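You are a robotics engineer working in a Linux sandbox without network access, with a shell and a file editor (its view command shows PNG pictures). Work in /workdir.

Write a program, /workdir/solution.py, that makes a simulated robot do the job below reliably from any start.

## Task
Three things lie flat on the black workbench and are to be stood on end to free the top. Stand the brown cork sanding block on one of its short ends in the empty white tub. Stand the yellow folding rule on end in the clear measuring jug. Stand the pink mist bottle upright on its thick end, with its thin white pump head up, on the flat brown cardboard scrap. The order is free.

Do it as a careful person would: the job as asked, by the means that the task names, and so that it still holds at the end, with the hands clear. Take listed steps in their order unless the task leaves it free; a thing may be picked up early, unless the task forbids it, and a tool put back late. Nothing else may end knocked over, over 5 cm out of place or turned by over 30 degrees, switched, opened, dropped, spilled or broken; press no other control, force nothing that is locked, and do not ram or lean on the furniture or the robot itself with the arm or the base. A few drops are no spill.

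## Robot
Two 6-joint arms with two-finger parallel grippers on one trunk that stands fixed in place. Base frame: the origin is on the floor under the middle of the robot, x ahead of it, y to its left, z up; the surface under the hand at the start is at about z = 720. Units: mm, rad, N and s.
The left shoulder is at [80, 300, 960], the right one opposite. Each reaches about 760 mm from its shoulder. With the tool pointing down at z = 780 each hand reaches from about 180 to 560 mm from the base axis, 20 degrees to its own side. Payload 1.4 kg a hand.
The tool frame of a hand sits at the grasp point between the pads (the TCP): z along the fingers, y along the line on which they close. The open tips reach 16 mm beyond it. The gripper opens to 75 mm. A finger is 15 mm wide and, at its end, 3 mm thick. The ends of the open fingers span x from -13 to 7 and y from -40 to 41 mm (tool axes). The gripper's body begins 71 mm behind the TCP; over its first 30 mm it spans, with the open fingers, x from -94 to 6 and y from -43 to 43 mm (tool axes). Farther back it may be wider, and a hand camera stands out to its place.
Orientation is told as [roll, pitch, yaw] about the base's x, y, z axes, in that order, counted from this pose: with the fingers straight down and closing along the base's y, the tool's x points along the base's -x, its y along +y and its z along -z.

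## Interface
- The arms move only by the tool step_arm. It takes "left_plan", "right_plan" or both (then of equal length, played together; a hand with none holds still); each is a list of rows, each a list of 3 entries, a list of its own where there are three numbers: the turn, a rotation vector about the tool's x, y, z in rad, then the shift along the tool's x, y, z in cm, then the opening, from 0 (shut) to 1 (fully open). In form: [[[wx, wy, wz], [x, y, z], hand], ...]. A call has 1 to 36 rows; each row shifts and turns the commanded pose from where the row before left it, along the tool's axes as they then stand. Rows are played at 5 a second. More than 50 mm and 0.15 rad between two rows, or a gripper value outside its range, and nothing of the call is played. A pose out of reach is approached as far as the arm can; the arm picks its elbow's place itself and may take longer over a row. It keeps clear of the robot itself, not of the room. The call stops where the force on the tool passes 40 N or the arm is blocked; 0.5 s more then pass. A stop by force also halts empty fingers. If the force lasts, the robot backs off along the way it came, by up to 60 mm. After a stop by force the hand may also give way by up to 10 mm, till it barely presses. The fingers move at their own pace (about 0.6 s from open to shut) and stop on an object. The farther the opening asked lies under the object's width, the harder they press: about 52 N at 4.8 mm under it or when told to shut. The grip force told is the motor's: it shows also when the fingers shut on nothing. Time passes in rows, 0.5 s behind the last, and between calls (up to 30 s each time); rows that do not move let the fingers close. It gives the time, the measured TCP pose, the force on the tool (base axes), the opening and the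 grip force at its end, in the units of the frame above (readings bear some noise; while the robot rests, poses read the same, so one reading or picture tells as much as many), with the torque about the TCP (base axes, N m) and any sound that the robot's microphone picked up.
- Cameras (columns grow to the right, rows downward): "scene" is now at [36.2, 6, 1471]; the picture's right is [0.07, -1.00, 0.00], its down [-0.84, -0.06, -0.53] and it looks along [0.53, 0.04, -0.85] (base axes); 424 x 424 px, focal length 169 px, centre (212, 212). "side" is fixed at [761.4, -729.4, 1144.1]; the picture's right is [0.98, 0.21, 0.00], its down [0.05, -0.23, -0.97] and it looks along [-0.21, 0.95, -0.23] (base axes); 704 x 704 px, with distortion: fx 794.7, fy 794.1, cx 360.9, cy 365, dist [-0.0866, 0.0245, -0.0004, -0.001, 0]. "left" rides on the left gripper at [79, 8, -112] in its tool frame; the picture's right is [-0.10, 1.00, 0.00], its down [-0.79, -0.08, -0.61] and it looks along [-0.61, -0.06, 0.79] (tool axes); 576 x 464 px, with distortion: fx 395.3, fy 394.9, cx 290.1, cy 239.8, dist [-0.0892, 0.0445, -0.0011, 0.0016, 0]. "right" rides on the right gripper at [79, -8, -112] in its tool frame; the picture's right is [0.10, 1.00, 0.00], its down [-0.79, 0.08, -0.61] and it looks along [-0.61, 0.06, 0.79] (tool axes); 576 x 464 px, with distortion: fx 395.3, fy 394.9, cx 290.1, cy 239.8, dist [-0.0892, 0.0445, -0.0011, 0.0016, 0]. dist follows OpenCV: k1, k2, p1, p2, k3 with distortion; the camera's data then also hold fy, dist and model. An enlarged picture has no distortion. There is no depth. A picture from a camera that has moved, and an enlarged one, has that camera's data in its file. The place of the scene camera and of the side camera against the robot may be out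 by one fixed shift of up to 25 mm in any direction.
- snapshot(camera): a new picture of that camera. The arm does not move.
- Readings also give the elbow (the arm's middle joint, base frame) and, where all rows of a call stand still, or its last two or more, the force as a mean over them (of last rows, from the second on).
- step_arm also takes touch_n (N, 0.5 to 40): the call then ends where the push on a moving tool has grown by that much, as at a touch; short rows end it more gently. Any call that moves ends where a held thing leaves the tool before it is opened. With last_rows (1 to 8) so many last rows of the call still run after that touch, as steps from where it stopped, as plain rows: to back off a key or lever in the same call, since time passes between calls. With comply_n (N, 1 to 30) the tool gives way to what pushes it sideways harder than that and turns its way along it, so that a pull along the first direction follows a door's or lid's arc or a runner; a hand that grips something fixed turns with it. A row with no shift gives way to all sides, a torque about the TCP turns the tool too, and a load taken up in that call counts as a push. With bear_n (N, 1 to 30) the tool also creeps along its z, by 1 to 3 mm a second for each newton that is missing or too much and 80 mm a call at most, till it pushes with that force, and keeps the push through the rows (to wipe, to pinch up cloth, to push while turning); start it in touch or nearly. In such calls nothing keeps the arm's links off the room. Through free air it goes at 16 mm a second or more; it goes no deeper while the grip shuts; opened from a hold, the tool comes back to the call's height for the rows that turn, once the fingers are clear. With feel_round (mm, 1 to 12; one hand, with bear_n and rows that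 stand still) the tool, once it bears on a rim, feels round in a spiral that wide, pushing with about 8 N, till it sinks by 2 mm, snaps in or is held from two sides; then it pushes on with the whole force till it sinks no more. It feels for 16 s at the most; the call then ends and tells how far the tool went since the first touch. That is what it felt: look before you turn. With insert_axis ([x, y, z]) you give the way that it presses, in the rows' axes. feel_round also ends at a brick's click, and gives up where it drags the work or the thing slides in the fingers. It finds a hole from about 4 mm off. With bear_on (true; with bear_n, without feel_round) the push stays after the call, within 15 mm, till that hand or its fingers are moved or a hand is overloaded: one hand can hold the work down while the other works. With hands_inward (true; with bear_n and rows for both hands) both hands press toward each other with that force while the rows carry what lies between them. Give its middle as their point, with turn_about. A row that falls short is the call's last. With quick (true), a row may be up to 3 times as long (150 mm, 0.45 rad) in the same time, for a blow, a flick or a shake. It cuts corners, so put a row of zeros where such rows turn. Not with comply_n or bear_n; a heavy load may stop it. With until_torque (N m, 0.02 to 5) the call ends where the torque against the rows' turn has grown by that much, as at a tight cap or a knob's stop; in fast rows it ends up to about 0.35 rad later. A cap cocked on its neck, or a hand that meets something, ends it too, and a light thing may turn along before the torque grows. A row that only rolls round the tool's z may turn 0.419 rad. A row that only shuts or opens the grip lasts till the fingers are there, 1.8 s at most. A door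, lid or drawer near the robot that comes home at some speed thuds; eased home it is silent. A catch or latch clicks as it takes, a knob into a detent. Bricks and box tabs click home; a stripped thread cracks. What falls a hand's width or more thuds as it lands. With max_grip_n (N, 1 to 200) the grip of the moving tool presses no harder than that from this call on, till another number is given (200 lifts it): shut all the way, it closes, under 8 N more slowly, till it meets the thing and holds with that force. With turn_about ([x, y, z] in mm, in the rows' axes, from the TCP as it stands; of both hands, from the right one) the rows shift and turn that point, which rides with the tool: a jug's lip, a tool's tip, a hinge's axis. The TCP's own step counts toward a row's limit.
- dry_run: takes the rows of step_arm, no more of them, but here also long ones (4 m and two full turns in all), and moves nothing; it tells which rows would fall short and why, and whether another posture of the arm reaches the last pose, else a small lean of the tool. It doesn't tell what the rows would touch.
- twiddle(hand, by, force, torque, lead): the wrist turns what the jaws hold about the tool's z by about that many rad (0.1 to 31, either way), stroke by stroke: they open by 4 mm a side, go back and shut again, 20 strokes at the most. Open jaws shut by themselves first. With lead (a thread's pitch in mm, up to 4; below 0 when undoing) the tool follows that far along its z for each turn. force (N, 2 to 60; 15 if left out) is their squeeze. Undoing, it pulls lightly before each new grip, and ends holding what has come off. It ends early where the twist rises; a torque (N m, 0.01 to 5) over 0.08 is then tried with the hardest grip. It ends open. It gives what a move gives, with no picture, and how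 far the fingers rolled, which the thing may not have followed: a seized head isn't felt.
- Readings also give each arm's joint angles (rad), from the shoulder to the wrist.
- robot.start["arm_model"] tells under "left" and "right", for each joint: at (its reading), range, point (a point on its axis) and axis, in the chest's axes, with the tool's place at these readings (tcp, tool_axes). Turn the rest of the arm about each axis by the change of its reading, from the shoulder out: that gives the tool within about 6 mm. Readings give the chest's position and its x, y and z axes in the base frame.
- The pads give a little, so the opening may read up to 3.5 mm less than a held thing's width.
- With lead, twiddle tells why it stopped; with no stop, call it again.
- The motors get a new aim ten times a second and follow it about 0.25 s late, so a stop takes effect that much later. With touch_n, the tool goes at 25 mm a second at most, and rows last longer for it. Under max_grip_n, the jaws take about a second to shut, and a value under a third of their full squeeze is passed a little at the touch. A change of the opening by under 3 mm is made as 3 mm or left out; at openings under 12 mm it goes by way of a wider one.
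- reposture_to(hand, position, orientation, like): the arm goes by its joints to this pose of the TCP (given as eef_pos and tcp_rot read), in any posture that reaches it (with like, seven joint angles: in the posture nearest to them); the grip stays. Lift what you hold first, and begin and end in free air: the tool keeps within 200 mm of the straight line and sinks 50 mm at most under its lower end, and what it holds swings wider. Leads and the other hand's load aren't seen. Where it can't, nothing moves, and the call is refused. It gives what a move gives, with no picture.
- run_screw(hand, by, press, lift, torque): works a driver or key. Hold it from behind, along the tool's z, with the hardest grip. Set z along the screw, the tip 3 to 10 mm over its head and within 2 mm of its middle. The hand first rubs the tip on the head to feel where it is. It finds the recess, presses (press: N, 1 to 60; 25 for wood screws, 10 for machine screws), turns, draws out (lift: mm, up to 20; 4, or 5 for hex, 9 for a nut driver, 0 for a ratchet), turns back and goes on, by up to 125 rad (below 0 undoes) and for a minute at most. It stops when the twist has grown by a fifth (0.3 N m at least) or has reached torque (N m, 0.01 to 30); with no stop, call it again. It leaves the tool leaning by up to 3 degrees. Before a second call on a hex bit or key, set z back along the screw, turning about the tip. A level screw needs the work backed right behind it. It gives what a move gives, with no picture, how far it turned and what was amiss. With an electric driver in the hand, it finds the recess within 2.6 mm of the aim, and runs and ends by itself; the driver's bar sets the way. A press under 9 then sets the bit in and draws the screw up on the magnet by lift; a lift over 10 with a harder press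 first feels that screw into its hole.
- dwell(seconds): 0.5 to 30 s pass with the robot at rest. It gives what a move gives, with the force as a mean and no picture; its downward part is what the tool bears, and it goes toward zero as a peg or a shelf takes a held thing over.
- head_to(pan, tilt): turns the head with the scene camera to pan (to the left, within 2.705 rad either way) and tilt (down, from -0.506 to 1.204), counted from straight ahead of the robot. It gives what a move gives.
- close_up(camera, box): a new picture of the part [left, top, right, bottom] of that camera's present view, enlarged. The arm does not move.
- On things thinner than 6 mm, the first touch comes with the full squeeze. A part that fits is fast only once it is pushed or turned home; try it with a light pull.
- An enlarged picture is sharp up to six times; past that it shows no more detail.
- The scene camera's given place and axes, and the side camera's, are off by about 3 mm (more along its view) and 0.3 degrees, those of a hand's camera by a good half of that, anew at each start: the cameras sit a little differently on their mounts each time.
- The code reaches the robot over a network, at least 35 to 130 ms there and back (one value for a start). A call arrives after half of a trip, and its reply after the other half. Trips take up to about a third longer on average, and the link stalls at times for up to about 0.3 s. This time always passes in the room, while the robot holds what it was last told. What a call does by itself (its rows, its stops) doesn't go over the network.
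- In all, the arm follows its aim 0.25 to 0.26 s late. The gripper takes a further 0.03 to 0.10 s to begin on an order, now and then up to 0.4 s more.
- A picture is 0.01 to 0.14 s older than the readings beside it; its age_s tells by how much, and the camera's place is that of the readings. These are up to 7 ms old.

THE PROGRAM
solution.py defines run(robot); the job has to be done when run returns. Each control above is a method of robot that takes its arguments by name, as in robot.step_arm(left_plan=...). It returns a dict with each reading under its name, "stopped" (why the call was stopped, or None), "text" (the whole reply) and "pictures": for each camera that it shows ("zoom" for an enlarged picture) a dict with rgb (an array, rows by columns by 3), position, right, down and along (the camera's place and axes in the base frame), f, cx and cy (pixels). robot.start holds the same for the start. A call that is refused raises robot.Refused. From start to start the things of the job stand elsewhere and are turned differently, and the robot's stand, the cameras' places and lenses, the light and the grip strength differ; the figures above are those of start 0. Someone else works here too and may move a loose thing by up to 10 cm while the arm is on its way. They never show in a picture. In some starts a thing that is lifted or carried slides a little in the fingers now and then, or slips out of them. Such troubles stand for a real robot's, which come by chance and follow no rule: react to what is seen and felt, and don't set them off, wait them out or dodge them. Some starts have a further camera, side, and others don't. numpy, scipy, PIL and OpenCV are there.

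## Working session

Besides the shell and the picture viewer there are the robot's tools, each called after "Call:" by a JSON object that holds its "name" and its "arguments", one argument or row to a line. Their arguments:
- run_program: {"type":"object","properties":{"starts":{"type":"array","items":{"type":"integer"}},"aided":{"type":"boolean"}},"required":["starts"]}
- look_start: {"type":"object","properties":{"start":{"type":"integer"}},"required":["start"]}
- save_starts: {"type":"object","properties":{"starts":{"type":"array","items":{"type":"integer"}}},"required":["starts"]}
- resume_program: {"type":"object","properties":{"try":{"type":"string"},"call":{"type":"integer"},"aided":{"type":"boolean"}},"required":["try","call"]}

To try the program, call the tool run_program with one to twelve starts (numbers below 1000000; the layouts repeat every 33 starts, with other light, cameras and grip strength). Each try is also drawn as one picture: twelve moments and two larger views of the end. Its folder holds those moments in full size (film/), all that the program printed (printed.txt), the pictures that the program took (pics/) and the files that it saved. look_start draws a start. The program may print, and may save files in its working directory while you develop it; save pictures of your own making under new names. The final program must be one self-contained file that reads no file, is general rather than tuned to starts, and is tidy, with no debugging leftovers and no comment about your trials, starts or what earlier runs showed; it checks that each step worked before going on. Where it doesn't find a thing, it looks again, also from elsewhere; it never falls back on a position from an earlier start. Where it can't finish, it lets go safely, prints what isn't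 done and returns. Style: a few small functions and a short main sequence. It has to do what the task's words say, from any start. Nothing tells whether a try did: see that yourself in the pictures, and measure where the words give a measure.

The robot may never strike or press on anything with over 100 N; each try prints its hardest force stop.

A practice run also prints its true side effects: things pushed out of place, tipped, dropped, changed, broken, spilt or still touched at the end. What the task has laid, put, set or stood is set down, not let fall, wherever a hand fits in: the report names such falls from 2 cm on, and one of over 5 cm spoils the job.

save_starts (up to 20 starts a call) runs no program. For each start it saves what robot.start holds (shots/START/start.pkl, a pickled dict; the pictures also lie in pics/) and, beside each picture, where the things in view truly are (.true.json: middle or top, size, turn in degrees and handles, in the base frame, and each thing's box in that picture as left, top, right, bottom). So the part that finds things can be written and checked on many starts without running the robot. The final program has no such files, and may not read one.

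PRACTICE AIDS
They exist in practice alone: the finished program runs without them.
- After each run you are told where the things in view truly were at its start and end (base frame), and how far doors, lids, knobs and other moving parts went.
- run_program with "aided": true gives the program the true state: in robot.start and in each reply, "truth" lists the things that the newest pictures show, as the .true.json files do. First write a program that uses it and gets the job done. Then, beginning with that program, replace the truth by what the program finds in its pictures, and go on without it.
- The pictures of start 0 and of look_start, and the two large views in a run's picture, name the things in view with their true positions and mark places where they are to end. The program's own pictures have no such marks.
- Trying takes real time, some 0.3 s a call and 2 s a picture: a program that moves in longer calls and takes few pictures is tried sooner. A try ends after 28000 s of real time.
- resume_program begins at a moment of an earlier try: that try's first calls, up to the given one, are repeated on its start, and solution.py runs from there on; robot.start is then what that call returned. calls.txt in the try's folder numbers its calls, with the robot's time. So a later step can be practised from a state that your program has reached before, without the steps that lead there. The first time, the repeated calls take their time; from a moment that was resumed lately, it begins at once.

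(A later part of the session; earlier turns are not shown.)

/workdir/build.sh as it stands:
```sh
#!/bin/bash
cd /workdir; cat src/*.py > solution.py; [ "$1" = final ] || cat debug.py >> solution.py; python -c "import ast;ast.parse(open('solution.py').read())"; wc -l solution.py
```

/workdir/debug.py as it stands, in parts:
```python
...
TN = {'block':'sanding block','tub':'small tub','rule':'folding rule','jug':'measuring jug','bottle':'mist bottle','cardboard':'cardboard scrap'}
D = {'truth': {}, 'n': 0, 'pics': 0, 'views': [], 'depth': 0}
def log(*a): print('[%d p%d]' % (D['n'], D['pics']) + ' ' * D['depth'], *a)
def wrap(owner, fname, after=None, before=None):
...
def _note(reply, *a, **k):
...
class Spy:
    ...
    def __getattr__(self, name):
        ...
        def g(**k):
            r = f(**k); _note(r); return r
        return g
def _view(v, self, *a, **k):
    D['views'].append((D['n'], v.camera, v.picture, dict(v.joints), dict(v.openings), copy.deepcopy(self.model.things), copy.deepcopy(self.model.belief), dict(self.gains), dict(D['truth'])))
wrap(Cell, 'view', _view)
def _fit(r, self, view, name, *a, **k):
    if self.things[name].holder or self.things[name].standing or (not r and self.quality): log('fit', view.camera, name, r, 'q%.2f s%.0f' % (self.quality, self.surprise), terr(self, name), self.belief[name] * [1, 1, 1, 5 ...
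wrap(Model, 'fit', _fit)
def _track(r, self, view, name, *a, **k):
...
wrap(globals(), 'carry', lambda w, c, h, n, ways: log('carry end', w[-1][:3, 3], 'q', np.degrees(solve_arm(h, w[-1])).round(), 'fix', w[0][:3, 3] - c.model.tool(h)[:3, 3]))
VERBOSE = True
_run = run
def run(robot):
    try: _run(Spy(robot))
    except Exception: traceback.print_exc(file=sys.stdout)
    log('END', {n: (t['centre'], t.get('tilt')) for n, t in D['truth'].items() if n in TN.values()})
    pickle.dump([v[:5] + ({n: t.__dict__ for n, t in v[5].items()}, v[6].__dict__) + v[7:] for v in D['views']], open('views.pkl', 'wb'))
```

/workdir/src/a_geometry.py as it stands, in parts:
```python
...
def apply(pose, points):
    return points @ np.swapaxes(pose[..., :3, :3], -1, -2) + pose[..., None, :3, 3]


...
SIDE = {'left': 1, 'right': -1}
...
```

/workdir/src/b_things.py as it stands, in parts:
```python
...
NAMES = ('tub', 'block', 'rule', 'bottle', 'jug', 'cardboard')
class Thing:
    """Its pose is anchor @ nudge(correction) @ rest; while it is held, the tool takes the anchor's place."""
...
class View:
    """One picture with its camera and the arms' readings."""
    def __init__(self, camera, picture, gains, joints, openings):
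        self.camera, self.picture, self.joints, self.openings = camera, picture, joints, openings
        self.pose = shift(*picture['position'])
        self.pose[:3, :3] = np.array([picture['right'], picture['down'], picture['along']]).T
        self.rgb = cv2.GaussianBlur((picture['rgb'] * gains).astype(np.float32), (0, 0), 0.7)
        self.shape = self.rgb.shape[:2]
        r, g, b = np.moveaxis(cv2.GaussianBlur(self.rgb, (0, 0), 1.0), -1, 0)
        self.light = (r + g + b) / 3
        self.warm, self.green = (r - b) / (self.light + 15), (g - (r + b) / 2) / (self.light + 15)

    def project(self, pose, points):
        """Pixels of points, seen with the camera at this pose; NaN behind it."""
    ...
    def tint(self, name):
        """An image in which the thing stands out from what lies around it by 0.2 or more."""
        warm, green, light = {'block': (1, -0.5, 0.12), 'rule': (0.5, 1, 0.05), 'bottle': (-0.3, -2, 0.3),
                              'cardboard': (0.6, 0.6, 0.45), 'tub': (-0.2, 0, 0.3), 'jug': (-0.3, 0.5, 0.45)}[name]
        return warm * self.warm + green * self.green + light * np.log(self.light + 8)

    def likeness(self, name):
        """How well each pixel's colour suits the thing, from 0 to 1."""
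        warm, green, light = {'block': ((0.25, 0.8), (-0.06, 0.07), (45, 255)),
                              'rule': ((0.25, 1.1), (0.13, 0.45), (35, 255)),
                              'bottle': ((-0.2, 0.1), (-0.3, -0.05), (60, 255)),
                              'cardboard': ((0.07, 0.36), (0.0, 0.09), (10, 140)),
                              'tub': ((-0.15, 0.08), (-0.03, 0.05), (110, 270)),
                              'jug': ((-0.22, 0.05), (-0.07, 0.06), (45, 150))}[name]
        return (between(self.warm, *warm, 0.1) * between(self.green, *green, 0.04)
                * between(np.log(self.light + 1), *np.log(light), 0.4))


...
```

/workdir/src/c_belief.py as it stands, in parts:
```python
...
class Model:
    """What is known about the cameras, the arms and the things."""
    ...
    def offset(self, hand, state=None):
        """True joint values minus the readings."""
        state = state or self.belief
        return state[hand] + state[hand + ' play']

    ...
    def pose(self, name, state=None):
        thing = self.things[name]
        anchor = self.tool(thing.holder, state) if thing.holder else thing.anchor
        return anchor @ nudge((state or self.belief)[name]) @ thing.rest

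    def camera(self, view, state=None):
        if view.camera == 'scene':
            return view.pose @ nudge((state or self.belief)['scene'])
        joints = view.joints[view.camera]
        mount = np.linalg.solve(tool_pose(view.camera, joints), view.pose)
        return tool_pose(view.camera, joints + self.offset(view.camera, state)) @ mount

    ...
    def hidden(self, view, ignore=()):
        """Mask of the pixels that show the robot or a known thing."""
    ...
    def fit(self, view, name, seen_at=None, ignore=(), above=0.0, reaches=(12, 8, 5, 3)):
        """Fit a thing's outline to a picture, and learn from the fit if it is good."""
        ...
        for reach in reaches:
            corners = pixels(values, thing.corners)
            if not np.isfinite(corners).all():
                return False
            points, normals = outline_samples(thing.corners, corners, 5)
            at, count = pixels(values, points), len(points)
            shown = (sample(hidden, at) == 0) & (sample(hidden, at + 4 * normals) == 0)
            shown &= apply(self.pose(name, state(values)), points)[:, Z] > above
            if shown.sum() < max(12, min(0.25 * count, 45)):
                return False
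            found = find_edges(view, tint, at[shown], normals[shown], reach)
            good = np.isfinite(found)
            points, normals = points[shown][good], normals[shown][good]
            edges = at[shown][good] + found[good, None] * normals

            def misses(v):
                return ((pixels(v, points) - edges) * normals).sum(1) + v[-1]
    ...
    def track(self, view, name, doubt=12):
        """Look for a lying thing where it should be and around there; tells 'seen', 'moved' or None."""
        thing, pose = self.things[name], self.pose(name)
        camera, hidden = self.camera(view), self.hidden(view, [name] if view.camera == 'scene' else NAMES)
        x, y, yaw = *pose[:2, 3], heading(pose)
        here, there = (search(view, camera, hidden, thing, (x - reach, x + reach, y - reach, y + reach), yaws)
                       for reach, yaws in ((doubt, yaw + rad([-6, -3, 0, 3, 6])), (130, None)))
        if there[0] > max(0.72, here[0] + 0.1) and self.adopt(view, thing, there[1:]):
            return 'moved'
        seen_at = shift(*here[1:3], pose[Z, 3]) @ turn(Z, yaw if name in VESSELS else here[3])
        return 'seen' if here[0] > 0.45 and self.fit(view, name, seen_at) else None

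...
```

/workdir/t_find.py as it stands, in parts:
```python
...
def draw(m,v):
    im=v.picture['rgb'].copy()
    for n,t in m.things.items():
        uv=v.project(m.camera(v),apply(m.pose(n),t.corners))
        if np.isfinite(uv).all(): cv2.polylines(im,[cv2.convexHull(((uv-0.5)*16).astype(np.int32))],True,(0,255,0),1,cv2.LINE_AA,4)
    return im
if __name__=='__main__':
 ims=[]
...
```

```bash
cd /workdir; head -48 runs/009_start32/printed.txt | cut -c1-170; cat > vv.py <<'E'
# usage: python vv.py run pic-numbers... : draws the model's prior on those pictures
import sys,glob,pickle
from t_find import *
def load(run):
    return pickle.load(open(glob.glob(f'runs/{run}*/views.pkl')[0],'rb'))
def state(rec):
    n,cam,pic,J,O,things,bel,gains,T=rec; m=Model(); m.joints=dict(J); m.belief.__dict__.update(copy.deepcopy(bel))
    for k,d in things.items():
        t=Thing(k); t.__dict__.update(copy.deepcopy(d)); m.things[k]=t
    return m,View(cam,pic,gains[cam],J,O),T
def sheet(ims,cols=3,size=(480,400)):
    out=[]
    for im in ims:
        k=min(size[0]/im.shape[1],size[1]/im.shape[0]); im=cv2.resize(im,None,fx=k,fy=k,interpolation=cv2.INTER_AREA)
        out.append(np.pad(im,((0,size[1]-im.shape[0]),(0,size[0]-im.shape[1]),(0,0))))
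    cols=min(cols,len(out))
    while len(out)%cols: out.append(0*out[0])
    cv2.imwrite('m.png',np.vstack([np.hstack(out[k:k+cols]) for k in range(0,len(out),cols)])[:,:,::-1])
if __name__=='__main__':
    ims=[]
    for a in sys.argv[1:]:
        if '_' in a: V=load(a); continue
        m,v,T=state(V[int(a)-1]); im=draw(m,v); h=m.hidden(v,NAMES)
        cv2.drawContours(im,cv2.findContours(h.astype(np.uint8),cv2.RETR_LIST,cv2.CHAIN_APPROX_SIMPLE)[0],-1,(255,0,0),1)
        cv2.putText(im,a,(5,20),0,0.7,(255,255,255),2); ims.append(im)
    sheet(ims)
E
python vv.py 009_ 67 68 59 60 63 64
```

```text
[13 p8] calib left [-0.   1.   1.  -0.4  0.6 -0.2] [0.4 0.8 1.1 1.1 0.7 0.8] err [-4.7  0.6 -0.1] tilt 0/0
[22 p14] calib right [ 0.3  0.4  0.3  0.1 -1.8 -0.7] [0.4 0.7 1.1 1.  0.6 0.7] err [-0.9 -2.6 -0.1] tilt 0/0
[24 p16] PLAN block right direct a15 b0 u-46 c0.60 [422.2  -0.6]
[29 p19] track right block seen q0.91 s0 err [-0.9 -2.4 -0.1] tilt 0/0
[30 p19] glide right miss [1.1 1.6 1.2] F [-0.6, -0.8, 2.2] w 75.0
[31 p20] track right block seen q0.94 s0 err [-1.1 -2.3 -0.1] tilt 0/0
[32 p20] glide right miss [-4.7 -3.5 -1.1] F [-2.9, -3.2, 4.9] w 74.8
[33 p21] track right block seen q1.00 s1 err [-1.4 -2.2 -0.1] tilt 0/0
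[34 p21] glide right miss [ 1.  -1.2 -0.7] F [-7.5, -3.4, 1.9] w 75.0
[35 p21] grip block width 61.2
[37 p22] fit right block True q1.00 s3 err [-0.1 -2.5  0.8] tilt 4/0 [ 2.8 -0.6  0.7  0.2 -0.1 -1. ]
[42 p25] fit right block True q0.97 s1 err [ 6.2 -7.4  5. ] tilt 89/89 [ 1.9 -0.5  1.1  0.2 -0.9 -0.9]
[43 p26] fit scene block False q0.00 s0 err [ 6.2 -7.4  5. ] tilt 89/89 [ 1.9 -0.5  1.1  0.2 -0.9 -0.9]
[43 p26] carry end [719.8 -67.8 835.7] q [ 19.  24.  54. -14.   0.   1.] fix [-0.2 -0.4 -3.9]
[44 p26] glide right miss [ 0.9 -1.5 -3.2] F [-9.6, -2.2, 2.5] w 61.2
[45 p26] glide right miss [0.1 2.  1.6] F [-2.7, -0.7, 1.8] w 61.2
[46 p26] glide right miss [ 3.7 -0.1  8.7] F [-6.1, -1.7, 3.1] w 61.2
[49 p26] glide right miss [2.2 0.1 1.3] F [5.4, 2.0, -2.1] w 75.0
[54 p29] fit scene block True q1.00 s1 err [ 1.3  1.1 -0.2] tilt 90/86 
[54 p29] PLAN rule left direct a25 b0 u-86 c0.14 [553.4 405.3]
[59 p32] track left rule None q1.00 s0 err [-2.4 -0.5  0. ] tilt 0/0
[60 p32] glide left miss [-4.4  0.9 -1.8] F [-2.3, 1.2, 1.9] w 47.0
[61 p33] track left rule None q1.00 s0 err [-2.4 -0.5  0. ] tilt 0/0
rule: the rule is not under the hand
[67 p36] fit scene block True q1.00 s1 err [ 1.4  1.1 -0.3] tilt 90/86 
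[67 p36] PLAN rule left direct a25 b0 u-86 c0.14 [553.6 405.6]
[72 p39] track left rule seen q0.67 s2 err [-1.9  0.2 -0. ] tilt 0/0
[73 p39] glide left miss [4.3 0.3 2.4] F [-2.1, -0.4, 2.8] w 47.0
[74 p40] track left rule None q0.67 s2 err [-1.9  0.2 -0. ] tilt 0/0
rule: the rule is not under the hand
[80 p43] fit scene block True q1.00 s1 err [ 1.7  1.3 -0.3] tilt 90/86 
[80 p43] PLAN rule left direct a25 b0 u-86 c0.14 [554.2 406.2]
[85 p46] track left rule seen q0.63 s3 err [-1.5  0.6 -0. ] tilt 0/0
[86 p46] glide left miss [-3.1  0.9 -0.4] F [-3.4, 2.4, 1.9] w 47.0
[87 p47] track left rule None q0.63 s3 err [-1.5  0.6 -0. ] tilt 0/0
rule: the rule is not under the hand
[93 p50] fit scene block True q1.00 s1 err [ 1.9  1.4 -0.4] tilt 90/86 
[93 p50] PLAN bottle right direct a30 b0 u-22 c0.88 [349.6 -53.8]
[98 p53] track right bottle seen q0.89 s1 err [-0.4 -1.6 -0. ] tilt 90/0
[99 p53] glide right miss [2.8 1.3 1.2] F [-2.4, -0.7, 2.6] w 64.0
[100 p54] track right bottle seen q0.94 s1 err [-0.5 -1.  -0. ] tilt 90/0
[101 p54] glide right miss [-0.3  0.8  0.6] F [-1.7, -1.5, 2.5] w 64.0
[102 p55] track right bottle seen q0.93 s1 err [-0.6 -0.8 -0. ] tilt 90/0
[103 p55] grip bottle width 34.2
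[105 p56] fit right bottle True q0.91 s1 err [-0.1 -2.2  0.7] tilt 90/0 [-0.4 -0.6 -1.   0.1 -0.3 -0.4]
[110 p59] fit right bottle True q0.83 s1 err [ 2.2 -1.4  4.9] tilt 1/90 [-2.4 -0.7 -1.   0.1 -0.5 -0.3]
[111 p60] fit scene bottle False q0.00 s0 err [ 2.2 -1.4  4.9] tilt 1/90 [-2.4 -0.7 -1.   0.1 -0.5 -0.3]
[111 p60] carry end [415.5 140.1 794.7] q [ 51.  43.  91. -17.  -0.   0.] fix [-0.9 -2.2 -0.9]
```

View /workdir/m.png

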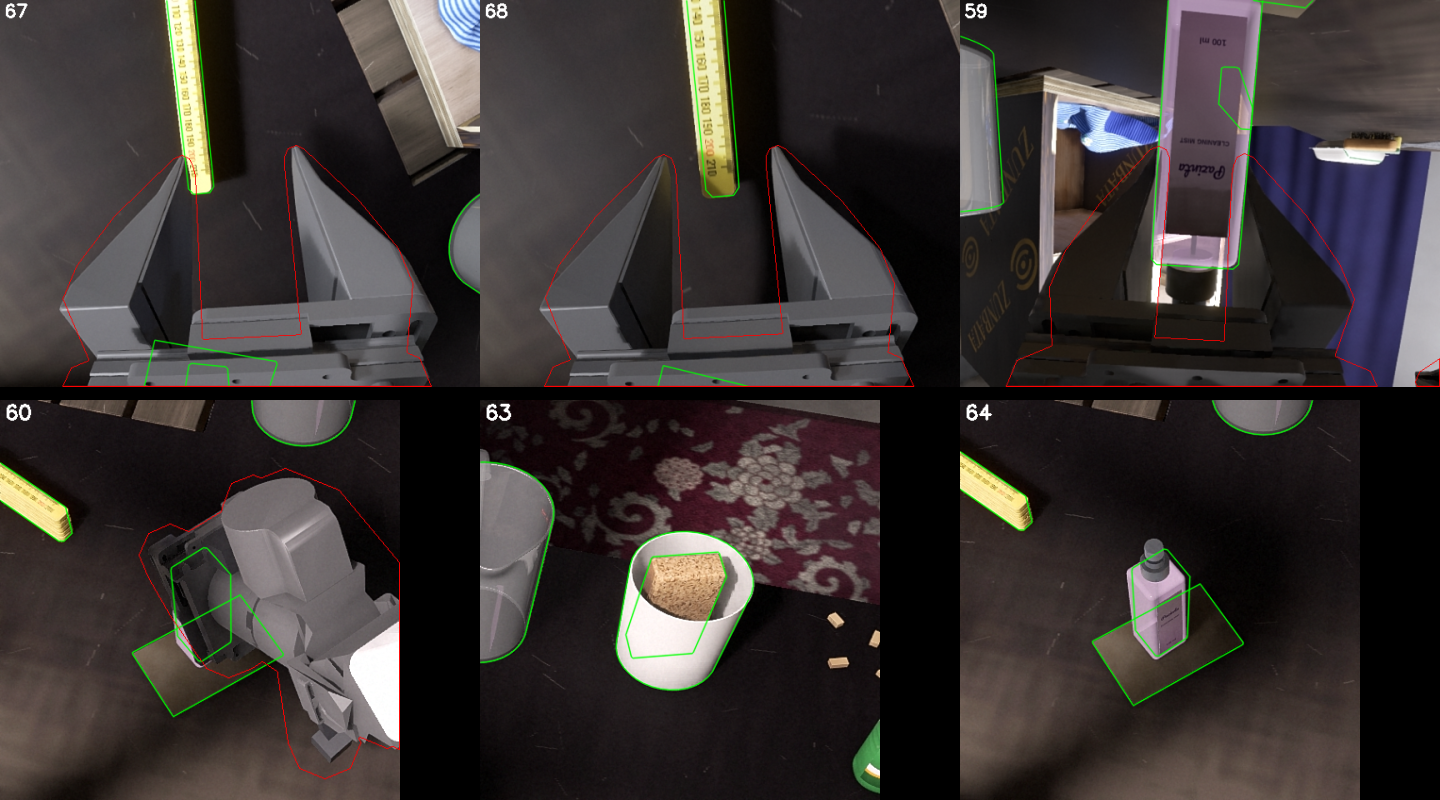

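```bash
cd /workdir; cat > t1.py <<'E'
from vv import *
V=load('009_')
for k in (32,33,67,68):
    m,v,T=state(V[k-1]); n='rule'; P=m.pose(n)
    c=v.project(m.camera(v),apply(P,np.array([[-60,0,17.]])))[0].astype(int); print(k,c,V[k-1][7][v.camera].round(2))
    xs=np.arange(c[0]-45,c[0]+46,9)
    print(' rgb',' '.join('%d,%d,%d'%tuple(v.picture['rgb'][c[1],x]) for x in xs))
    print(' tint',v.tint(n)[c[1],xs].round(2),'like',v.likeness(n)[c[1],xs].round(1))
ims=[]
for k in (23,24,26,22,25,21):
    m,v,T=state(V[k-1]); im=draw(m,v); h=m.hidden(v,NAMES)
    cv2.drawContours(im,cv2.findContours(h.astype(np.uint8),cv2.RETR_LIST,cv2.CHAIN_APPROX_SIMPLE)[0],-1,(255,0,0),1); ims.append(im)
sheet(ims)
E
python t1.py
```

```text
32 [229 128] [0.97 1.01 1.  ]
 rgb 62,55,53 58,52,50 60,53,50 64,56,48 255,255,221 219,212,129 255,255,201 225,211,111 30,21,2 23,14,4 18,13,3
 tint [0.23 0.24 0.25 0.32 0.41 0.67 0.51 0.76 0.74 0.56 0.52] like [0.  0.  0.  0.  0.  1.  0.5 1.  0.  0.  0. ]
33 [292  90] [0.97 1.01 1.  ]
 rgb 54,48,47 55,49,46 55,46,42 66,56,41 252,249,198 232,223,140 251,248,201 236,229,145 210,197,103 24,15,0 17,11,0
 tint [0.23 0.25 0.29 0.43 0.48 0.69 0.52 0.64 0.76 0.69 0.56] like [0.  0.  0.  0.  0.2 1.  0.9 1.  1.  0.  0. ]
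67 [230 128] [0.97 1.01 1.  ]
 rgb 62,55,53 64,56,53 65,56,50 237,233,197 247,236,140 254,254,212 227,215,113 31,21,0 23,16,4 19,13,3 16,11,3
 tint [0.24 0.26 0.3  0.43 0.68 0.46 0.74 0.8  0.61 0.53 0.44] like [0. 0. 0. 0. 1. 0. 1. 0. 0. 0. 0.]
68 [278  95] [0.97 1.01 1.  ]
 rgb 54,48,45 59,50,45 76,70,50 240,238,183 219,211,128 239,237,189 217,209,129 54,44,17 21,13,1 15,10,2 12,8,2
 tint [0.26 0.29 0.42 0.54 0.67 0.48 0.66 0.73 0.6  0.47 0.39] like [0.  0.  0.  1.  1.  0.2 1.  1.  0.  0.  0. ]
```

View /workdir/m.png

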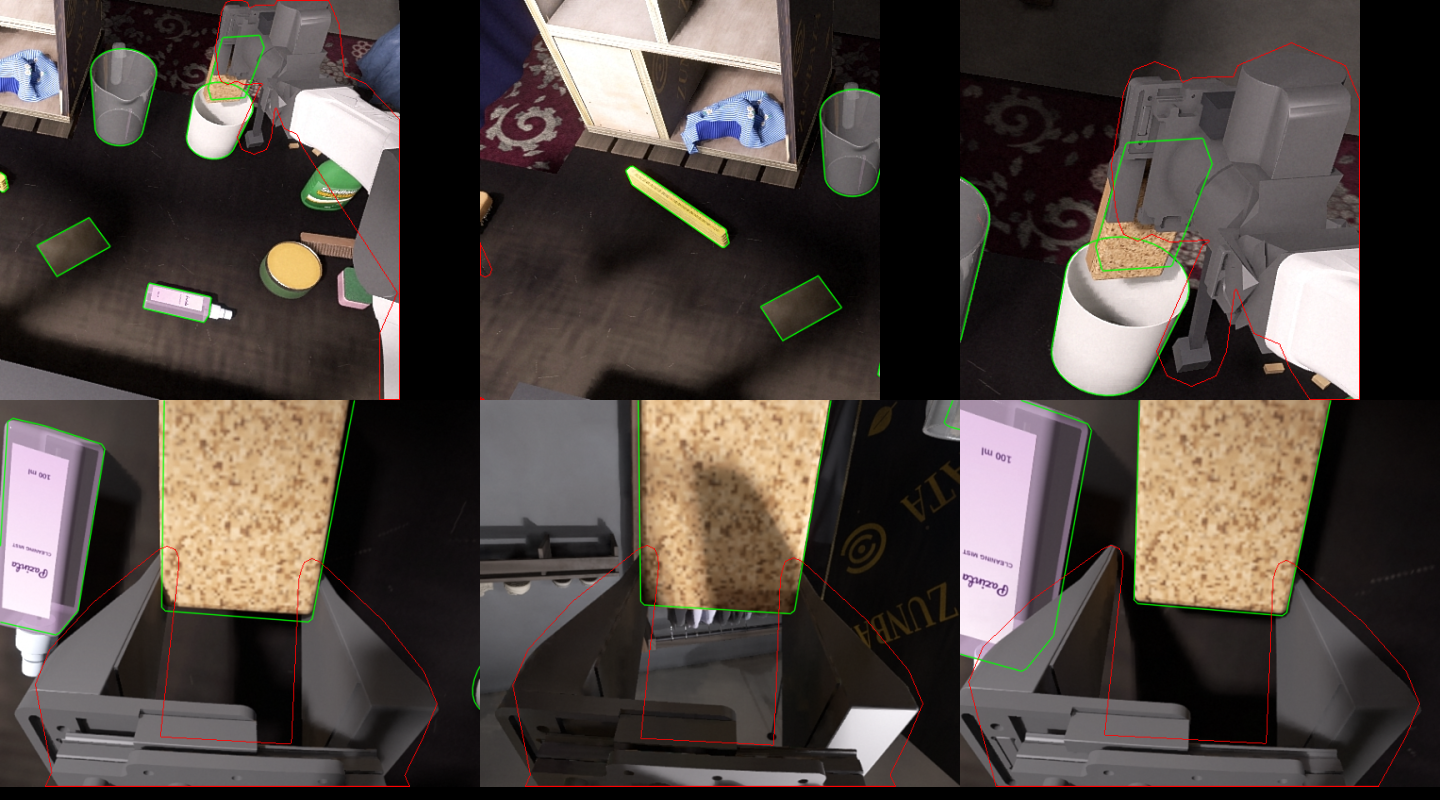

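```bash
cd /workdir; python - <<'E'
s=open('src/b_things.py').read()
s=s.replace("        self.warm, self.green = (r - b) / (self.light + 15), (g - (r + b) / 2) / (self.light + 15)\n","""        scale = np.minimum(self.light + 15, 330 - 0.85 * self.light)  # colours pale in the highlights
        self.warm, self.green = (r - b) / scale, (g - (r + b) / 2) / scale
""")
s=s.replace("'rule': (0.5, 1, 0.05)","'rule': (0.3, 0.7, 0.2)")
s=s.replace("'block': ((0.25, 0.8), (-0.06, 0.07), (45, 255))","'block': ((0.25, 0.85), (-0.06, 0.08), (45, 255))")
open('src/b_things.py','w').write(s)
s=open('src/c_belief.py').read()
s=s.replace("if shown.sum() < max(12, min(0.25 * count, 45)):","if shown.sum() < max(12, min((0.15 if thing.holder else 0.25) * count, 45)):")
s=s.replace("return 'seen' if here[0] > 0.45 and self.fit(view, name, seen_at) else None","return 'seen' if here[0] > 0.4 and self.fit(view, name, seen_at) or self.fit(view, name) else None")
open('src/c_belief.py','w').write(s)
s=open('debug.py').read()
s=s.replace("def log(*a): print('[%d p%d]' % (D['n'], D['pics']) + ' ' * D['depth'], *a)","LOG = open('log.txt', 'w')\ndef log(*a): print('[%d p%d]' % (D['n'], D['pics']), *a, file=LOG, flush=True)")
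s=s.replace("            r = f(**k); _note(r); return r\n","""            r = f(**k); _note(r)
            if name == 'step_arm':
                c = D['cell']; m = c.model
                held = {n: (copy.deepcopy(t.rest), m.belief[n].copy()) for n, t in m.things.items() if t.holder}
                D['moves'].append((k, {a: b for a, b in r.items() if a not in ('pictures', 'truth')}, {h: m.offset(h).copy() for h in SIDE}, held, {t['name']: t for t in r.get('truth') or [] if t['name'] in TN.values()}))
                if r['stopped']: log('STOPPED', r['stopped'])
            return r
""").replace("'depth': 0","'moves': []")
s=s.replace("    pickle.dump([v[:5]","    pickle.dump(({a: b for a, b in robot.start.items() if a != 'pictures'}, D['moves']), open('moves.pkl', 'wb'))\n    pickle.dump([v[:5]")
s=s.replace("VERBOSE = True","wrap(Setback, '__init__', lambda r, self, msg: log('SETBACK', msg))\nVERBOSE = True")
open('debug.py','w').write(s)
E
./build.sh; python t_find.py alt 2>&1 | grep -v '^    [sh]' | sed 's/ \[[^]]*\]//;s/ +[a-z]*//g;s/ s[0-9]*//g' | cut -c1-150
```

```text
1121 solution.py
start23 | tub 1.00/0.27 q1.00 | blo 1.00/0.45 q0.99 | rul 1.00/0.29 q1.00 | bot 0.96/0.38 q0.95 | jug 0.90/0.21 q0.81 | car 1.00/0.67 q1.00
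     l:blo 1.00 q1.00 l:rul 0.90 q1.00 l:bot 1.00 q0.99 r:blo 1.00 q1.00 r:bot 0.87 q0.89 r:blo 0.99 q0.99
_start4 | tub 0.99/0.34 q1.00 | blo 1.00/0.49 q1.00 | rul 1.00/0.37 q0.96 | bot 0.97/0.40 q0.94 | jug 0.88/0.25 q0.87 | car 1.00/0.64 q1.00
     l:blo 0.96 q1.00 l:rul 0.99 q1.00 l:bot 0.98 q0.99 r:blo 0.98 q1.00 r:bot 0.94 q0.90 r:blo 1.00 q0.99
start34 | tub 1.00/0.30 q1.00 | blo 0.98/0.52 q1.00 | rul 0.92/0.30 q1.00 | bot 0.96/0.37 q0.95 | jug 0.90/0.25 q0.86 | car 1.00/0.64 q1.00
     l:blo 1.00 q1.00 l:rul 0.83 q1.00 l:bot 1.00 q0.95 r:blo 0.78 q0.93 r:bot 0.95 q0.94 r:blo 0.97 q0.98
start39 | tub 1.00/0.34 q0.99 | blo 1.00/0.44 q1.00 | rul 1.00/0.30 q0.99 | bot 0.98/0.40 q0.95 | jug 0.98/0.25 q1.00 | car 0.99/0.60 q1.00
     l:blo 0.98 q1.00 l:rul 0.88 q0.99 l:bot 0.75 q1.00 r:blo 0.70 q0.99 r:bot 0.94 q0.94 r:blo 0.63 q1.00
start41 | tub 1.00/0.37 q1.00 | blo 1.00/0.44 q0.99 | rul 1.00/0.30 q0.99 | bot 0.94/0.37 q0.95 | jug 0.95/0.19 q0.90 | car 0.95/0.61 q1.00
     l:blo 1.00 q1.00 l:rul 0.97 q1.00 r:blo 0.75 q1.00 r:bot 0.88 q0.94 r:blo 0.98 q1.00
start43 | tub 0.98/0.33 q1.00 | blo 1.00/0.42 q1.00 | rul 0.99/0.35 q0.95 | bot 0.98/0.36 q0.96 | jug 0.94/0.28 q0.89 | car 1.00/0.62 q1.00
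     l:blo 0.96 q0.99 l:rul 0.83 q0.99 l:bot 0.98 q0.95 r:blo 1.00 q0.92 r:bot 0.88 q0.91
start50 | tub 1.00/0.29 q0.99 | blo 1.00/0.45 q1.00 | rul 1.00/0.32 q1.00 | bot 0.97/0.40 q0.96 | jug 0.94/0.24 q0.88 | car 0.93/0.63 q0.99
     l:blo 0.92 q1.00 l:rul 0.89 q1.00 l:bot 0.97 q0.98 r:blo 0.86 q0.95 r:bot 0.95 q0.91 r:blo 0.81 q1.00
start51 | tub 0.97/0.36 q1.00 | blo 1.00/0.47 q1.00 | rul 1.00/0.27 q0.99 | bot 0.97/0.38 q0.96 | jug 0.94/0.23 q0.86 | car 0.90/0.63 q1.00
     l:blo 0.92 q1.00 l:rul 0.97 q1.00 l:bot 0.98 q1.00 r:blo 0.73 q0.99 r:bot 0.94 q0.83 r:blo 0.89 q0.98
start52 | tub 0.95/0.34 q0.99 | blo 1.00/0.49 q1.00 | rul 0.97/0.37 q1.00 | bot 0.99/0.39 q0.94 | jug 0.84/0.32 q0.88 | car 1.00/0.63 q1.00
     l:blo 0.93 q1.00 l:rul 0.85 q0.99 l:bot 0.98 q0.96 r:blo 1.00 q1.00 r:bot 0.98 q0.92 r:blo 0.94 q0.96
start54 | tub 1.00/0.38 q1.00 | blo 1.00/0.49 q1.00 | rul 1.00/0.35 q0.98 | bot 0.99/0.55 q0.94 | jug 0.95/0.19 q0.90 | car 1.00/0.68 q1.00
     l:blo 0.98 q1.00 l:rul 0.81 q1.00 l:bot 1.00 q0.99 r:blo 0.99 q0.94 r:bot 0.94 q0.94 r:blo 0.72 q0.42 FAIL
start62 | tub 0.97/0.34 q1.00 | blo 0.98/0.47 q0.98 | rul 0.99/0.37 q1.00 | bot 0.97/0.40 q0.83 | jug 0.94/0.30 q0.90 | car 1.00/0.67 q1.00
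     l:blo 1.00 q1.00 l:rul 0.89 q0.94 l:bot 0.97 q0.93 r:blo 0.96 q0.99 r:bot 0.95 q0.93 r:blo 0.99 q0.96
start64 | tub 1.00/0.34 q0.98 | blo 0.99/0.49 q1.00 | rul 0.89/0.33 q1.00 | bot 0.98/0.38 q0.94 | jug 0.97/0.30 q0.90 | car 0.99/0.54 q1.00
     l:blo 1.00 q1.00 l:rul 0.94 q0.99 l:bot 0.92 q0.97 r:blo 0.88 q0.96 r:bot 1.00 q1.00 r:blo 1.00 q1.00
```

Call:
{"name": "run_program", "arguments": {
  "starts": [32,5,9],
  "aided": true
}}

```text
start 32: the program ran to its end; ended at 263 s after 155 calls; force stops 0; side effects: none; picture: runs/010_start32/film.png
truly, at the start (base frame, mm): sanding block middle [423.0, 2.0, 735.0], turned 103.0 degrees; small tub middle [727.0, -66.0, 770.0], turned 180.0 degrees; folding rule middle [556.0, 406.0, 737.0], turned -114.0 degrees; measuring jug middle [728.0, 127.0, 792.0], turned 18.0 degrees; mist bottle middle [350.0, -54.0, 737.0], turned 0.0 degrees; cardboard scrap middle [419.0, 142.0, 722.0], turned -44.0 degrees; waxing sponge middle [450.0, -340.0, 735.0]; tin of wax middle [455.0, -230.0, 740.0], turned -90.0 degrees; lid middle [445.0, -440.0, 768.0], turned -90.0 degrees; body butter jar middle [445.0, -440.0, 745.0], turned -90.0 degrees; comb middle [535.0, -340.0, 722.0], turned -85.0 degrees; mist button middle [350.0, -136.0, 737.0], slid to -0.0 (shut 0.0, open 5.0); spray cleaner trigger middle [625.0, -250.0, 900.0], turned to -0.0 degrees (shut 0.0, open 20.0); spray cleaner middle [630.0, -280.0, 832.0], turned -80.0 degrees; pump head middle [350.0, -68.0, 737.0], turned 0.0 degrees; lid middle [445.0, -550.0, 864.0], turned -90.0 degrees
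truly, at the end (base frame, mm): sanding block middle [733.0, -58.0, 779.0], turned -112.0 degrees; small tub middle [727.0, -66.0, 770.0], turned 180.0 degrees; folding rule middle [725.0, 123.0, 841.0], turned 32.0 degrees; measuring jug middle [728.0, 127.0, 792.0], turned 18.0 degrees; mist bottle middle [420.0, 151.0, 778.0], turned 143.0 degrees; cardboard scrap middle [419.0, 142.0, 722.0], turned -44.0 degrees; lid middle [445.0, -550.0, 864.0], turned -90.0 degrees; hair spray can middle [445.0, -550.0, 797.0], turned -90.0 degrees; lid middle [445.0, -440.0, 768.0], turned -90.0 degrees; body butter jar middle [445.0, -440.0, 745.0], turned -90.0 degrees; waxing sponge middle [450.0, -340.0, 735.0]; lid middle [535.0, -565.0, 794.0], turned -90.0 degrees; oil dropper bottle middle [535.0, -565.0, 760.0], turned -90.0 degrees; small scrubbing brush middle [445.0, 743.0, 737.0], turned 2.0 degrees; mist button middle [420.0, 151.0, 860.0], slid to -0.0 (shut 0.0, open 5.0); tin of wax middle [455.0, -230.0, 740.0], turned -90.0 degrees
truly, parts that move: mist button slides from 0 (shut) to 5 (open) mm: -0 at the start, -0 to -0 on the way, -0 at the end; spray cleaner trigger turns from 0 (shut) to 20 (open) degrees: -0 at the start, -0 to -0 on the way, -0 at the end; plywood drawer slides from 0 (shut) to 190 (open) mm: 0 at the start, 0 to 0 on the way, 0 at the end
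block: the block is not under the hand

start 5: the program ran to its end; ended at 267 s after 179 calls; force stops 0; side effects: none; picture: runs/010_start5/film.png
truly, at the start (base frame, mm): sanding block middle [480.0, 63.0, 735.0], turned 93.0 degrees; small tub middle [661.0, -40.0, 770.0], turned -110.0 degrees; folding rule middle [604.0, 428.0, 737.0], turned 157.0 degrees; measuring jug middle [654.0, 253.0, 792.0], turned 88.0 degrees; mist bottle middle [400.0, -4.0, 737.0], turned 0.0 degrees; cardboard scrap middle [457.0, 282.0, 722.0], turned 156.0 degrees; lid middle [495.0, -390.0, 768.0], turned -90.0 degrees; waxing sponge middle [500.0, -290.0, 735.0]; body butter jar middle [495.0, -390.0, 745.0], turned -90.0 degrees; tin of wax middle [505.0, -180.0, 740.0], turned -90.0 degrees; lid middle [495.0, -500.0, 864.0], turned -90.0 degrees; hair spray can middle [495.0, -500.0, 797.0], turned -90.0 degrees; comb middle [585.0, -290.0, 722.0], turned -85.0 degrees; mist button middle [400.0, -86.0, 737.0], slid to -0.0 (shut 0.0, open 5.0); pump head middle [400.0, -18.0, 737.0], turned 0.0 degrees; lid middle [585.0, -515.0, 794.0], turned -90.0 degrees
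truly, at the end (base frame, mm): sanding block middle [662.0, -47.0, 779.0], turned -112.0 degrees; small tub middle [661.0, -40.0, 770.0], turned -111.0 degrees; folding rule middle [660.0, 237.0, 841.0], turned 144.0 degrees; measuring jug middle [654.0, 253.0, 792.0], turned 88.0 degrees; mist bottle middle [462.0, 286.0, 778.0], turned 146.0 degrees; cardboard scrap middle [457.0, 282.0, 722.0], turned 156.0 degrees; lid middle [495.0, -500.0, 864.0], turned -90.0 degrees; hair spray can middle [495.0, -500.0, 797.0], turned -90.0 degrees; mist button middle [462.0, 286.0, 860.0], slid to -0.0 (shut 0.0, open 5.0); lid middle [495.0, -390.0, 768.0], turned -90.0 degrees; pump head middle [462.0, 286.0, 792.0], turned 146.0 degrees; body butter jar middle [495.0, -390.0, 745.0], turned -90.0 degrees; lid middle [585.0, -515.0, 794.0], turned -90.0 degrees; waxing sponge middle [500.0, -290.0, 735.0]; oil dropper bottle middle [585.0, -515.0, 760.0], turned -90.0 degrees
truly, parts that move: mist button slides from 0 (shut) to 5 (open) mm: -0 at the start, -0 to -0 on the way, -0 at the end; spray cleaner trigger turns from 0 (shut) to 20 (open) degrees: -0 at the start, -0 to -0 on the way, -0 at the end; plywood drawer slides from 0 (shut) to 190 (open) mm: 0 at the start, 0 to 0 on the way, 0 at the end

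start 9: the program ran to its end; ended at 310 s after 179 calls; force stops 0; side effects: none; picture: runs/010_start9/film.png
truly, at the start (base frame, mm): sanding block middle [564.0, 57.0, 735.0], turned 103.0 degrees; small tub middle [565.0, -91.0, 770.0], turned 152.0 degrees; folding rule middle [550.0, 328.0, 737.0], turned -37.0 degrees; measuring jug middle [788.0, 34.0, 792.0], turned 78.0 degrees; mist bottle middle [400.0, -54.0, 737.0], turned 0.0 degrees; cardboard scrap middle [440.0, 119.0, 722.0], turned -18.0 degrees; waxing sponge middle [500.0, -340.0, 735.0]; tin of wax middle [505.0, -230.0, 740.0], turned -90.0 degrees; lid middle [495.0, -440.0, 768.0], turned -90.0 degrees; mist button middle [400.0, -136.0, 737.0], slid to -0.0 (shut 0.0, open 5.0); body butter jar middle [495.0, -440.0, 745.0], turned -90.0 degrees; pump head middle [400.0, -68.0, 737.0], turned 0.0 degrees; comb middle [585.0, -340.0, 722.0], turned -85.0 degrees; lid middle [495.0, -550.0, 864.0], turned -90.0 degrees; spray cleaner trigger middle [675.0, -250.0, 900.0], turned to -0.0 degrees (shut 0.0, open 20.0); hair spray can middle [495.0, -550.0, 797.0], turned -90.0 degrees
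truly, at the end (base frame, mm): sanding block middle [566.0, -100.0, 779.0], turned -142.0 degrees; small tub middle [565.0, -91.0, 770.0], turned 152.0 degrees; folding rule middle [781.0, 16.0, 841.0], turned 140.0 degrees; measuring jug middle [788.0, 34.0, 792.0], turned 78.0 degrees; mist bottle middle [453.0, 128.0, 778.0], turned 140.0 degrees; cardboard scrap middle [440.0, 119.0, 722.0], turned -18.0 degrees; lid middle [495.0, -550.0, 864.0], turned -90.0 degrees; hair spray can middle [495.0, -550.0, 797.0], turned -90.0 degrees; lid middle [495.0, -440.0, 768.0], turned -90.0 degrees; body butter jar middle [495.0, -440.0, 745.0], turned -90.0 degrees; waxing sponge middle [500.0, -340.0, 735.0]; lid middle [585.0, -565.0, 794.0], turned -90.0 degrees; oil dropper bottle middle [585.0, -565.0, 760.0], turned -90.0 degrees; small scrubbing brush middle [495.0, 743.0, 737.0], turned 2.0 degrees; tin of wax middle [505.0, -230.0, 740.0], turned -90.0 degrees
truly, parts that move: mist button slides from 0 (shut) to 5 (open) mm: -0 at the start, -0 to -0 on the way, -0 at the end; spray cleaner trigger turns from 0 (shut) to 20 (open) degrees: -0 at the start, -0 to -0 on the way, -0 at the end; plywood drawer slides from 0 (shut) to 190 (open) mm: 0 at the start, 0 to 0 on the way, 0 at the end
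block: the block is not under the hand
```

View /workdir/runs/010_start9/film.png

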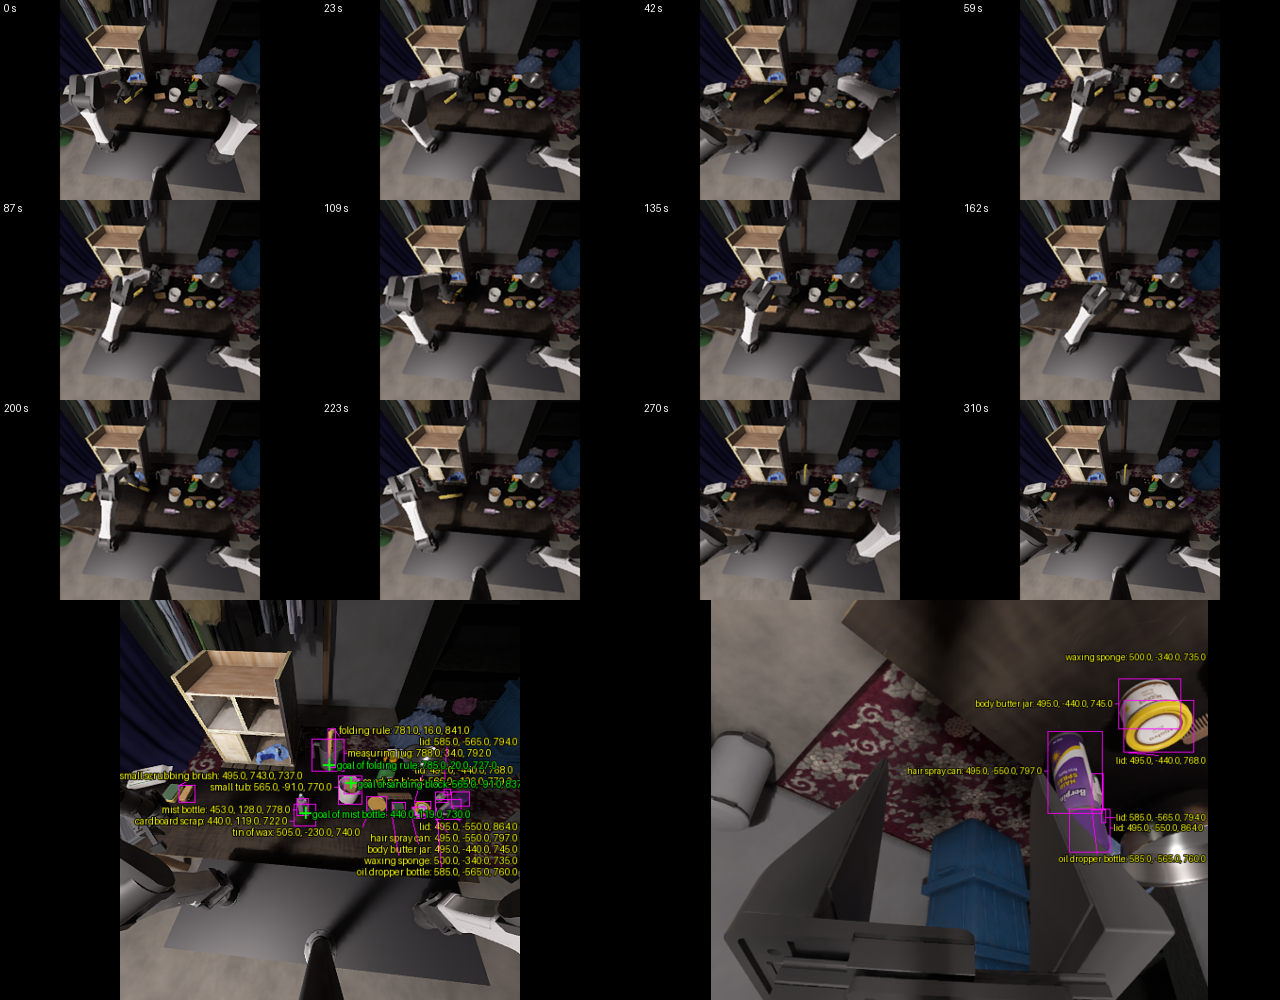

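```bash
cd /workdir; cat runs/010_start9/log.txt | sed 's/  */ /g;s/ F \[.*//;s/True //' | cut -c1-120 | grep -v 'fit scene.*tilt [0-9]*/[0-9]* $'
```

```text
[8 p5] fit left jug False q0.58 s1 err [-2.1 0.8 0.5] tilt 0/0 
[8 p5] fit left jug False q0.58 s1 err [-2.1 0.8 0.5] tilt 0/0 
[13 p8] calib left [-0.1 1. 0.7 -0.1 0.4 1.4] [0.4 0.8 1.1 1. 0.7 0.8] err [-3.4 -1.5 -0.1] tilt 0/0
[21 p14] fit right jug False q0.58 s0 err [-4.8 3.9 0.5] tilt 0/0 
[22 p14] calib right [-0.6 0.1 1.1 0.9 1.5 4. ] [0.3 0.7 1. 0.9 0.6 0.7] err [-6.4 3. -0.2] tilt 0/0
[24 p16] PLAN block left fetch a-20 b5 u20 c1.63 [557.6 60. ]
[28 p19] track left block seen q0.97 s1 err [-6.2 2.8 -0.2] tilt 0/0
[29 p19] glide left miss [ 2.3 -0.2 -0.5]
[30 p20] track left block seen q0.85 s1 err [-5.3 2.2 -0.2] tilt 0/0
[31 p20] TRUTH sanding block [564.0, 57.0, 735.0] -> [581.0, 50.0, 744.0] 101.0 19
[31 p20] glide left miss [13.4 0.6 17.4]
[32 p21] fit left block False q0.47 s3 err [-2.3 -5.8 -9. ] tilt 19/0 
[32 p21] fit left block False q0.09 s6 err [-22.3 9.2 -9.2] tilt 19/0 
[32 p21] track left block None q0.09 s6 err [-22.3 9.2 -9.2] tilt 19/0
[32 p21] SETBACK the block is not under the hand
[33 p21] TRUTH sanding block [581.0, 50.0, 744.0] -> [571.0, 52.0, 735.0] 104.0 0
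[36 p23] find block err [-5.3 2.6 -0. ] tilt 0/0
[36 p23] PLAN block left fetch a-20 b5 u37 c1.66 [565.7 54.6]
[40 p26] track left block seen q0.99 s0 err [-5.2 2.6 -0. ] tilt 0/0
[41 p26] glide left miss [ 0.8 -0.7 3. ]
[42 p27] track left block seen q0.91 s1 err [-4.4 2.1 -0. ] tilt 0/0
[43 p27] glide left miss [-0.9 1.7 -0.4]
[44 p28] track left block seen q0.82 s2 err [-3. 1.7 -0. ] tilt 0/0
[45 p28] glide left miss [-2.1 1.7 -0.9]
[46 p28] grip block width 62.7
[48 p29] fit left block q1.00 s3 err [-3.9 4. 2.6] tilt 4/0 [-1.7 -0.9 -3.7 5.7 1.6 -1.1]
[54 p32] fit left block q0.83 s3 err [-6.8 7. -0.6] tilt 2/0 [-1.3 -0.9 -1.6 4.8 0.9 -1.3]
[55 p33] fit scene block q0.94 s2 err [-1.9 2.6 -0.3] tilt 2/0 [-1.1 -0.9 -1.9 4.8 1. -1.3]
[55 p33] carry end [378.9 282.6 742.3] q [ -6. 54. 102. 50. 20. -97.] fix [-5.3 3.3 0.1]
[56 p33] glide left miss [-2.6 1. -0.6]
[57 p33] glide left miss [ 4. -0.3 7.1]
[63 p35] PLAN block left direct a30 b0 u49 c0.39 [390.9 317.2]
[67 p38] track left block seen q0.76 s2 err [-2.9 2.3 0. ] tilt 0/0
[68 p38] glide left miss [-4.4 3.2 -1.4]
[69 p39] track left block seen q0.76 s2 err [-3.6 1.8 0. ] tilt 0/0
[70 p39] glide left miss [ 1.1 -2.7 1. ]
[71 p40] track left block seen q0.83 s6 err [-3.4 2.5 0. ] tilt 0/0
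[72 p40] glide left miss [ 1.2 -3.4 0.8]
[73 p40] grip block width 60.9
[75 p41] fit left block q0.80 s5 err [-3.3 6.4 -0.5] tilt 2/0 [ 5.5 -0.8 4.1 -0.3 0.7 0.3]
[80 p44] fit left block False q0.60 s2 err [3.1 4. 6.3] tilt 90/89 [ 5.5 -0.8 4.1 -0.3 0.7 0.3]
[81 p45] fit scene block False q0.00 s0 err [3.1 4. 6.3] tilt 90/89 [ 5.5 -0.8 4.1 -0.3 0.7 0.3]
[81 p45] carry end [557. -84.7 835.2] q [-38. 39. 70. -2. -0. -0.] fix [-4.8 -3.2 -5.3]
[82 p45] glide left miss [-1.6 -4.7 0.4]
[83 p45] glide left miss [ 5.4 -3.9 13.9]
[86 p45] glide left miss [ 1.4 2. -2.8]
[90 p48] PLAN rule left fetch a-10 b0 u2 c1.65 [546.6 329.7]
[95 p51] track left rule seen q1.00 s0 err [-3.2 1.7 0. ] tilt 0/0
[96 p51] glide left miss [-3.8 -0.4 -0.5]
[97 p52] track left rule seen q1.00 s0 err [-3.3 1.6 0. ] tilt 0/0
[98 p52] glide left miss [1. 1.2 1. ]
[99 p53] track left rule seen q0.86 s0 err [-3.4 1.6 0. ] tilt 0/0
[100 p53] grip rule width 16.5
[102 p54] fit left rule q0.97 s4 err [-5.4 3.5 -3.6] tilt 3/2 [ 3.4 -2.6 3.3 -0.3 4.2 0.6]
[107 p57] fit left rule q0.99 s5 err [-1.8 5.8 -8.3] tilt 4/2 [ 5.7 -2.8 7.7 -2. 1.7 0.8]
[108 p58] fit scene rule q0.96 s1 err [ 0.2 5.3 -5. ] tilt 4/3 [ 7.6 -2.8 7.6 -2.2 1.1 0.8]
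[108 p58] carry end [535.9 363.1 750.2] q [ 9. 33. 58. 64. 11. -97.] fix [-3.6 3.4 1.8]
[109 p58] glide left miss [ 1.3 -0. 1.8]
[110 p58] glide left miss [0.7 0.1 1.8]
[111 p58] glide left miss [ 1. -1.1 9.1]
[118 p61] PLAN rule left direct a0 b0 u-81 c0.44 [537.3 358.5]
[122 p64] track left rule seen q0.99 s0 err [-3. 2.6 0. ] tilt 0/0
[123 p64] glide left miss [ 5.8 -0.9 1.9]
[124 p65] track left rule seen q0.99 s0 err [-3.1 2.5 0. ] tilt 0/0
[125 p65] glide left miss [-2. -0.8 -1.4]
[126 p66] track left rule seen q0.97 s0 err [-3. 2.6 0. ] tilt 0/0
[127 p66] glide left miss [-0.3 -0.2 -0.5]
[128 p66] grip rule width 16.5
[130 p67] fit left rule False q0.00 s0 err [-3.4 2.6 0.5] tilt 3/1 [-0. -0. 0. -0. 0. 0.]
[135 p70] fit left rule False q0.00 s0 err [2.3 5.9 5.8] tilt 96/83 [0. 0. 0. 0. 0. 0.]
[136 p71] fit scene rule q0.93 s1 err [2.3 2. 6.5] tilt 96/83 [ 0. -0.1 1.3 0. -0. -0. ]
[136 p71] carry end [770.7 26.7 922.9] q [-21. 14. 28. -13. -0. 0.] fix [-1.5 2.7 3.5]
[137 p71] glide left miss [ 3.7 -2.3 3.8]
[138 p71] glide left miss [ 3.1 -0.9 12.8]
[141 p71] glide left miss [1.9 0.7 5.9]
[147 p75] PLAN bottle right direct a25 b0 u-21 c0.34 [396.9 -50.7]
[153 p78] track right bottle seen q0.94 s1 err [-3.1 1.3 -0.1] tilt 90/0
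[154 p78] glide right miss [-1.9 0.6 -2.8]
[155 p79] track right bottle seen q0.94 s3 err [-3.3 1.8 -0.1] tilt 90/0
[156 p79] glide right miss [1.3 1.8 1.7]
[157 p80] track right bottle seen q0.95 s2 err [-3.5 1.9 -0.1] tilt 90/0
[158 p80] glide right miss [-2. -1.3 -1.7]
[159 p80] grip bottle width 34.4
[161 p81] fit right bottle q0.92 s2 err [-3. 2.7 1.9] tilt 90/0 [ 0.8 0.8 -1.5 -0.1 -0.1 0.6]
[166 p84] fit right bottle False q0.40 s3 err [-8.2 5.7 7.2] tilt 2/89 [ 0.8 0.8 -1.5 -0.1 -0.1 0.6]
[167 p85] fit scene bottle False q0.00 s0 err [-8.2 5.7 7.2] tilt 2/89 [ 0.8 0.8 -1.5 -0.1 -0.1 0.6]
[167 p85] carry end [437.5 120.7 798.5] q [ 48. 43. 96. -28. 0. -1.] fix [ 2.2 -5.2 1.8]
[168 p85] glide right miss [-0.2 -0.8 1.8]
[169 p85] glide right miss [ 5.7 6.4 12.4]
[172 p85] glide right miss [0.6 2.9 3.1]
[179 p90] END {'sanding block': ([566.0, -100.0, 779.0], 90), 'small tub': ([565.0, -91.0, 770.0], 0), 'folding rule': (
```

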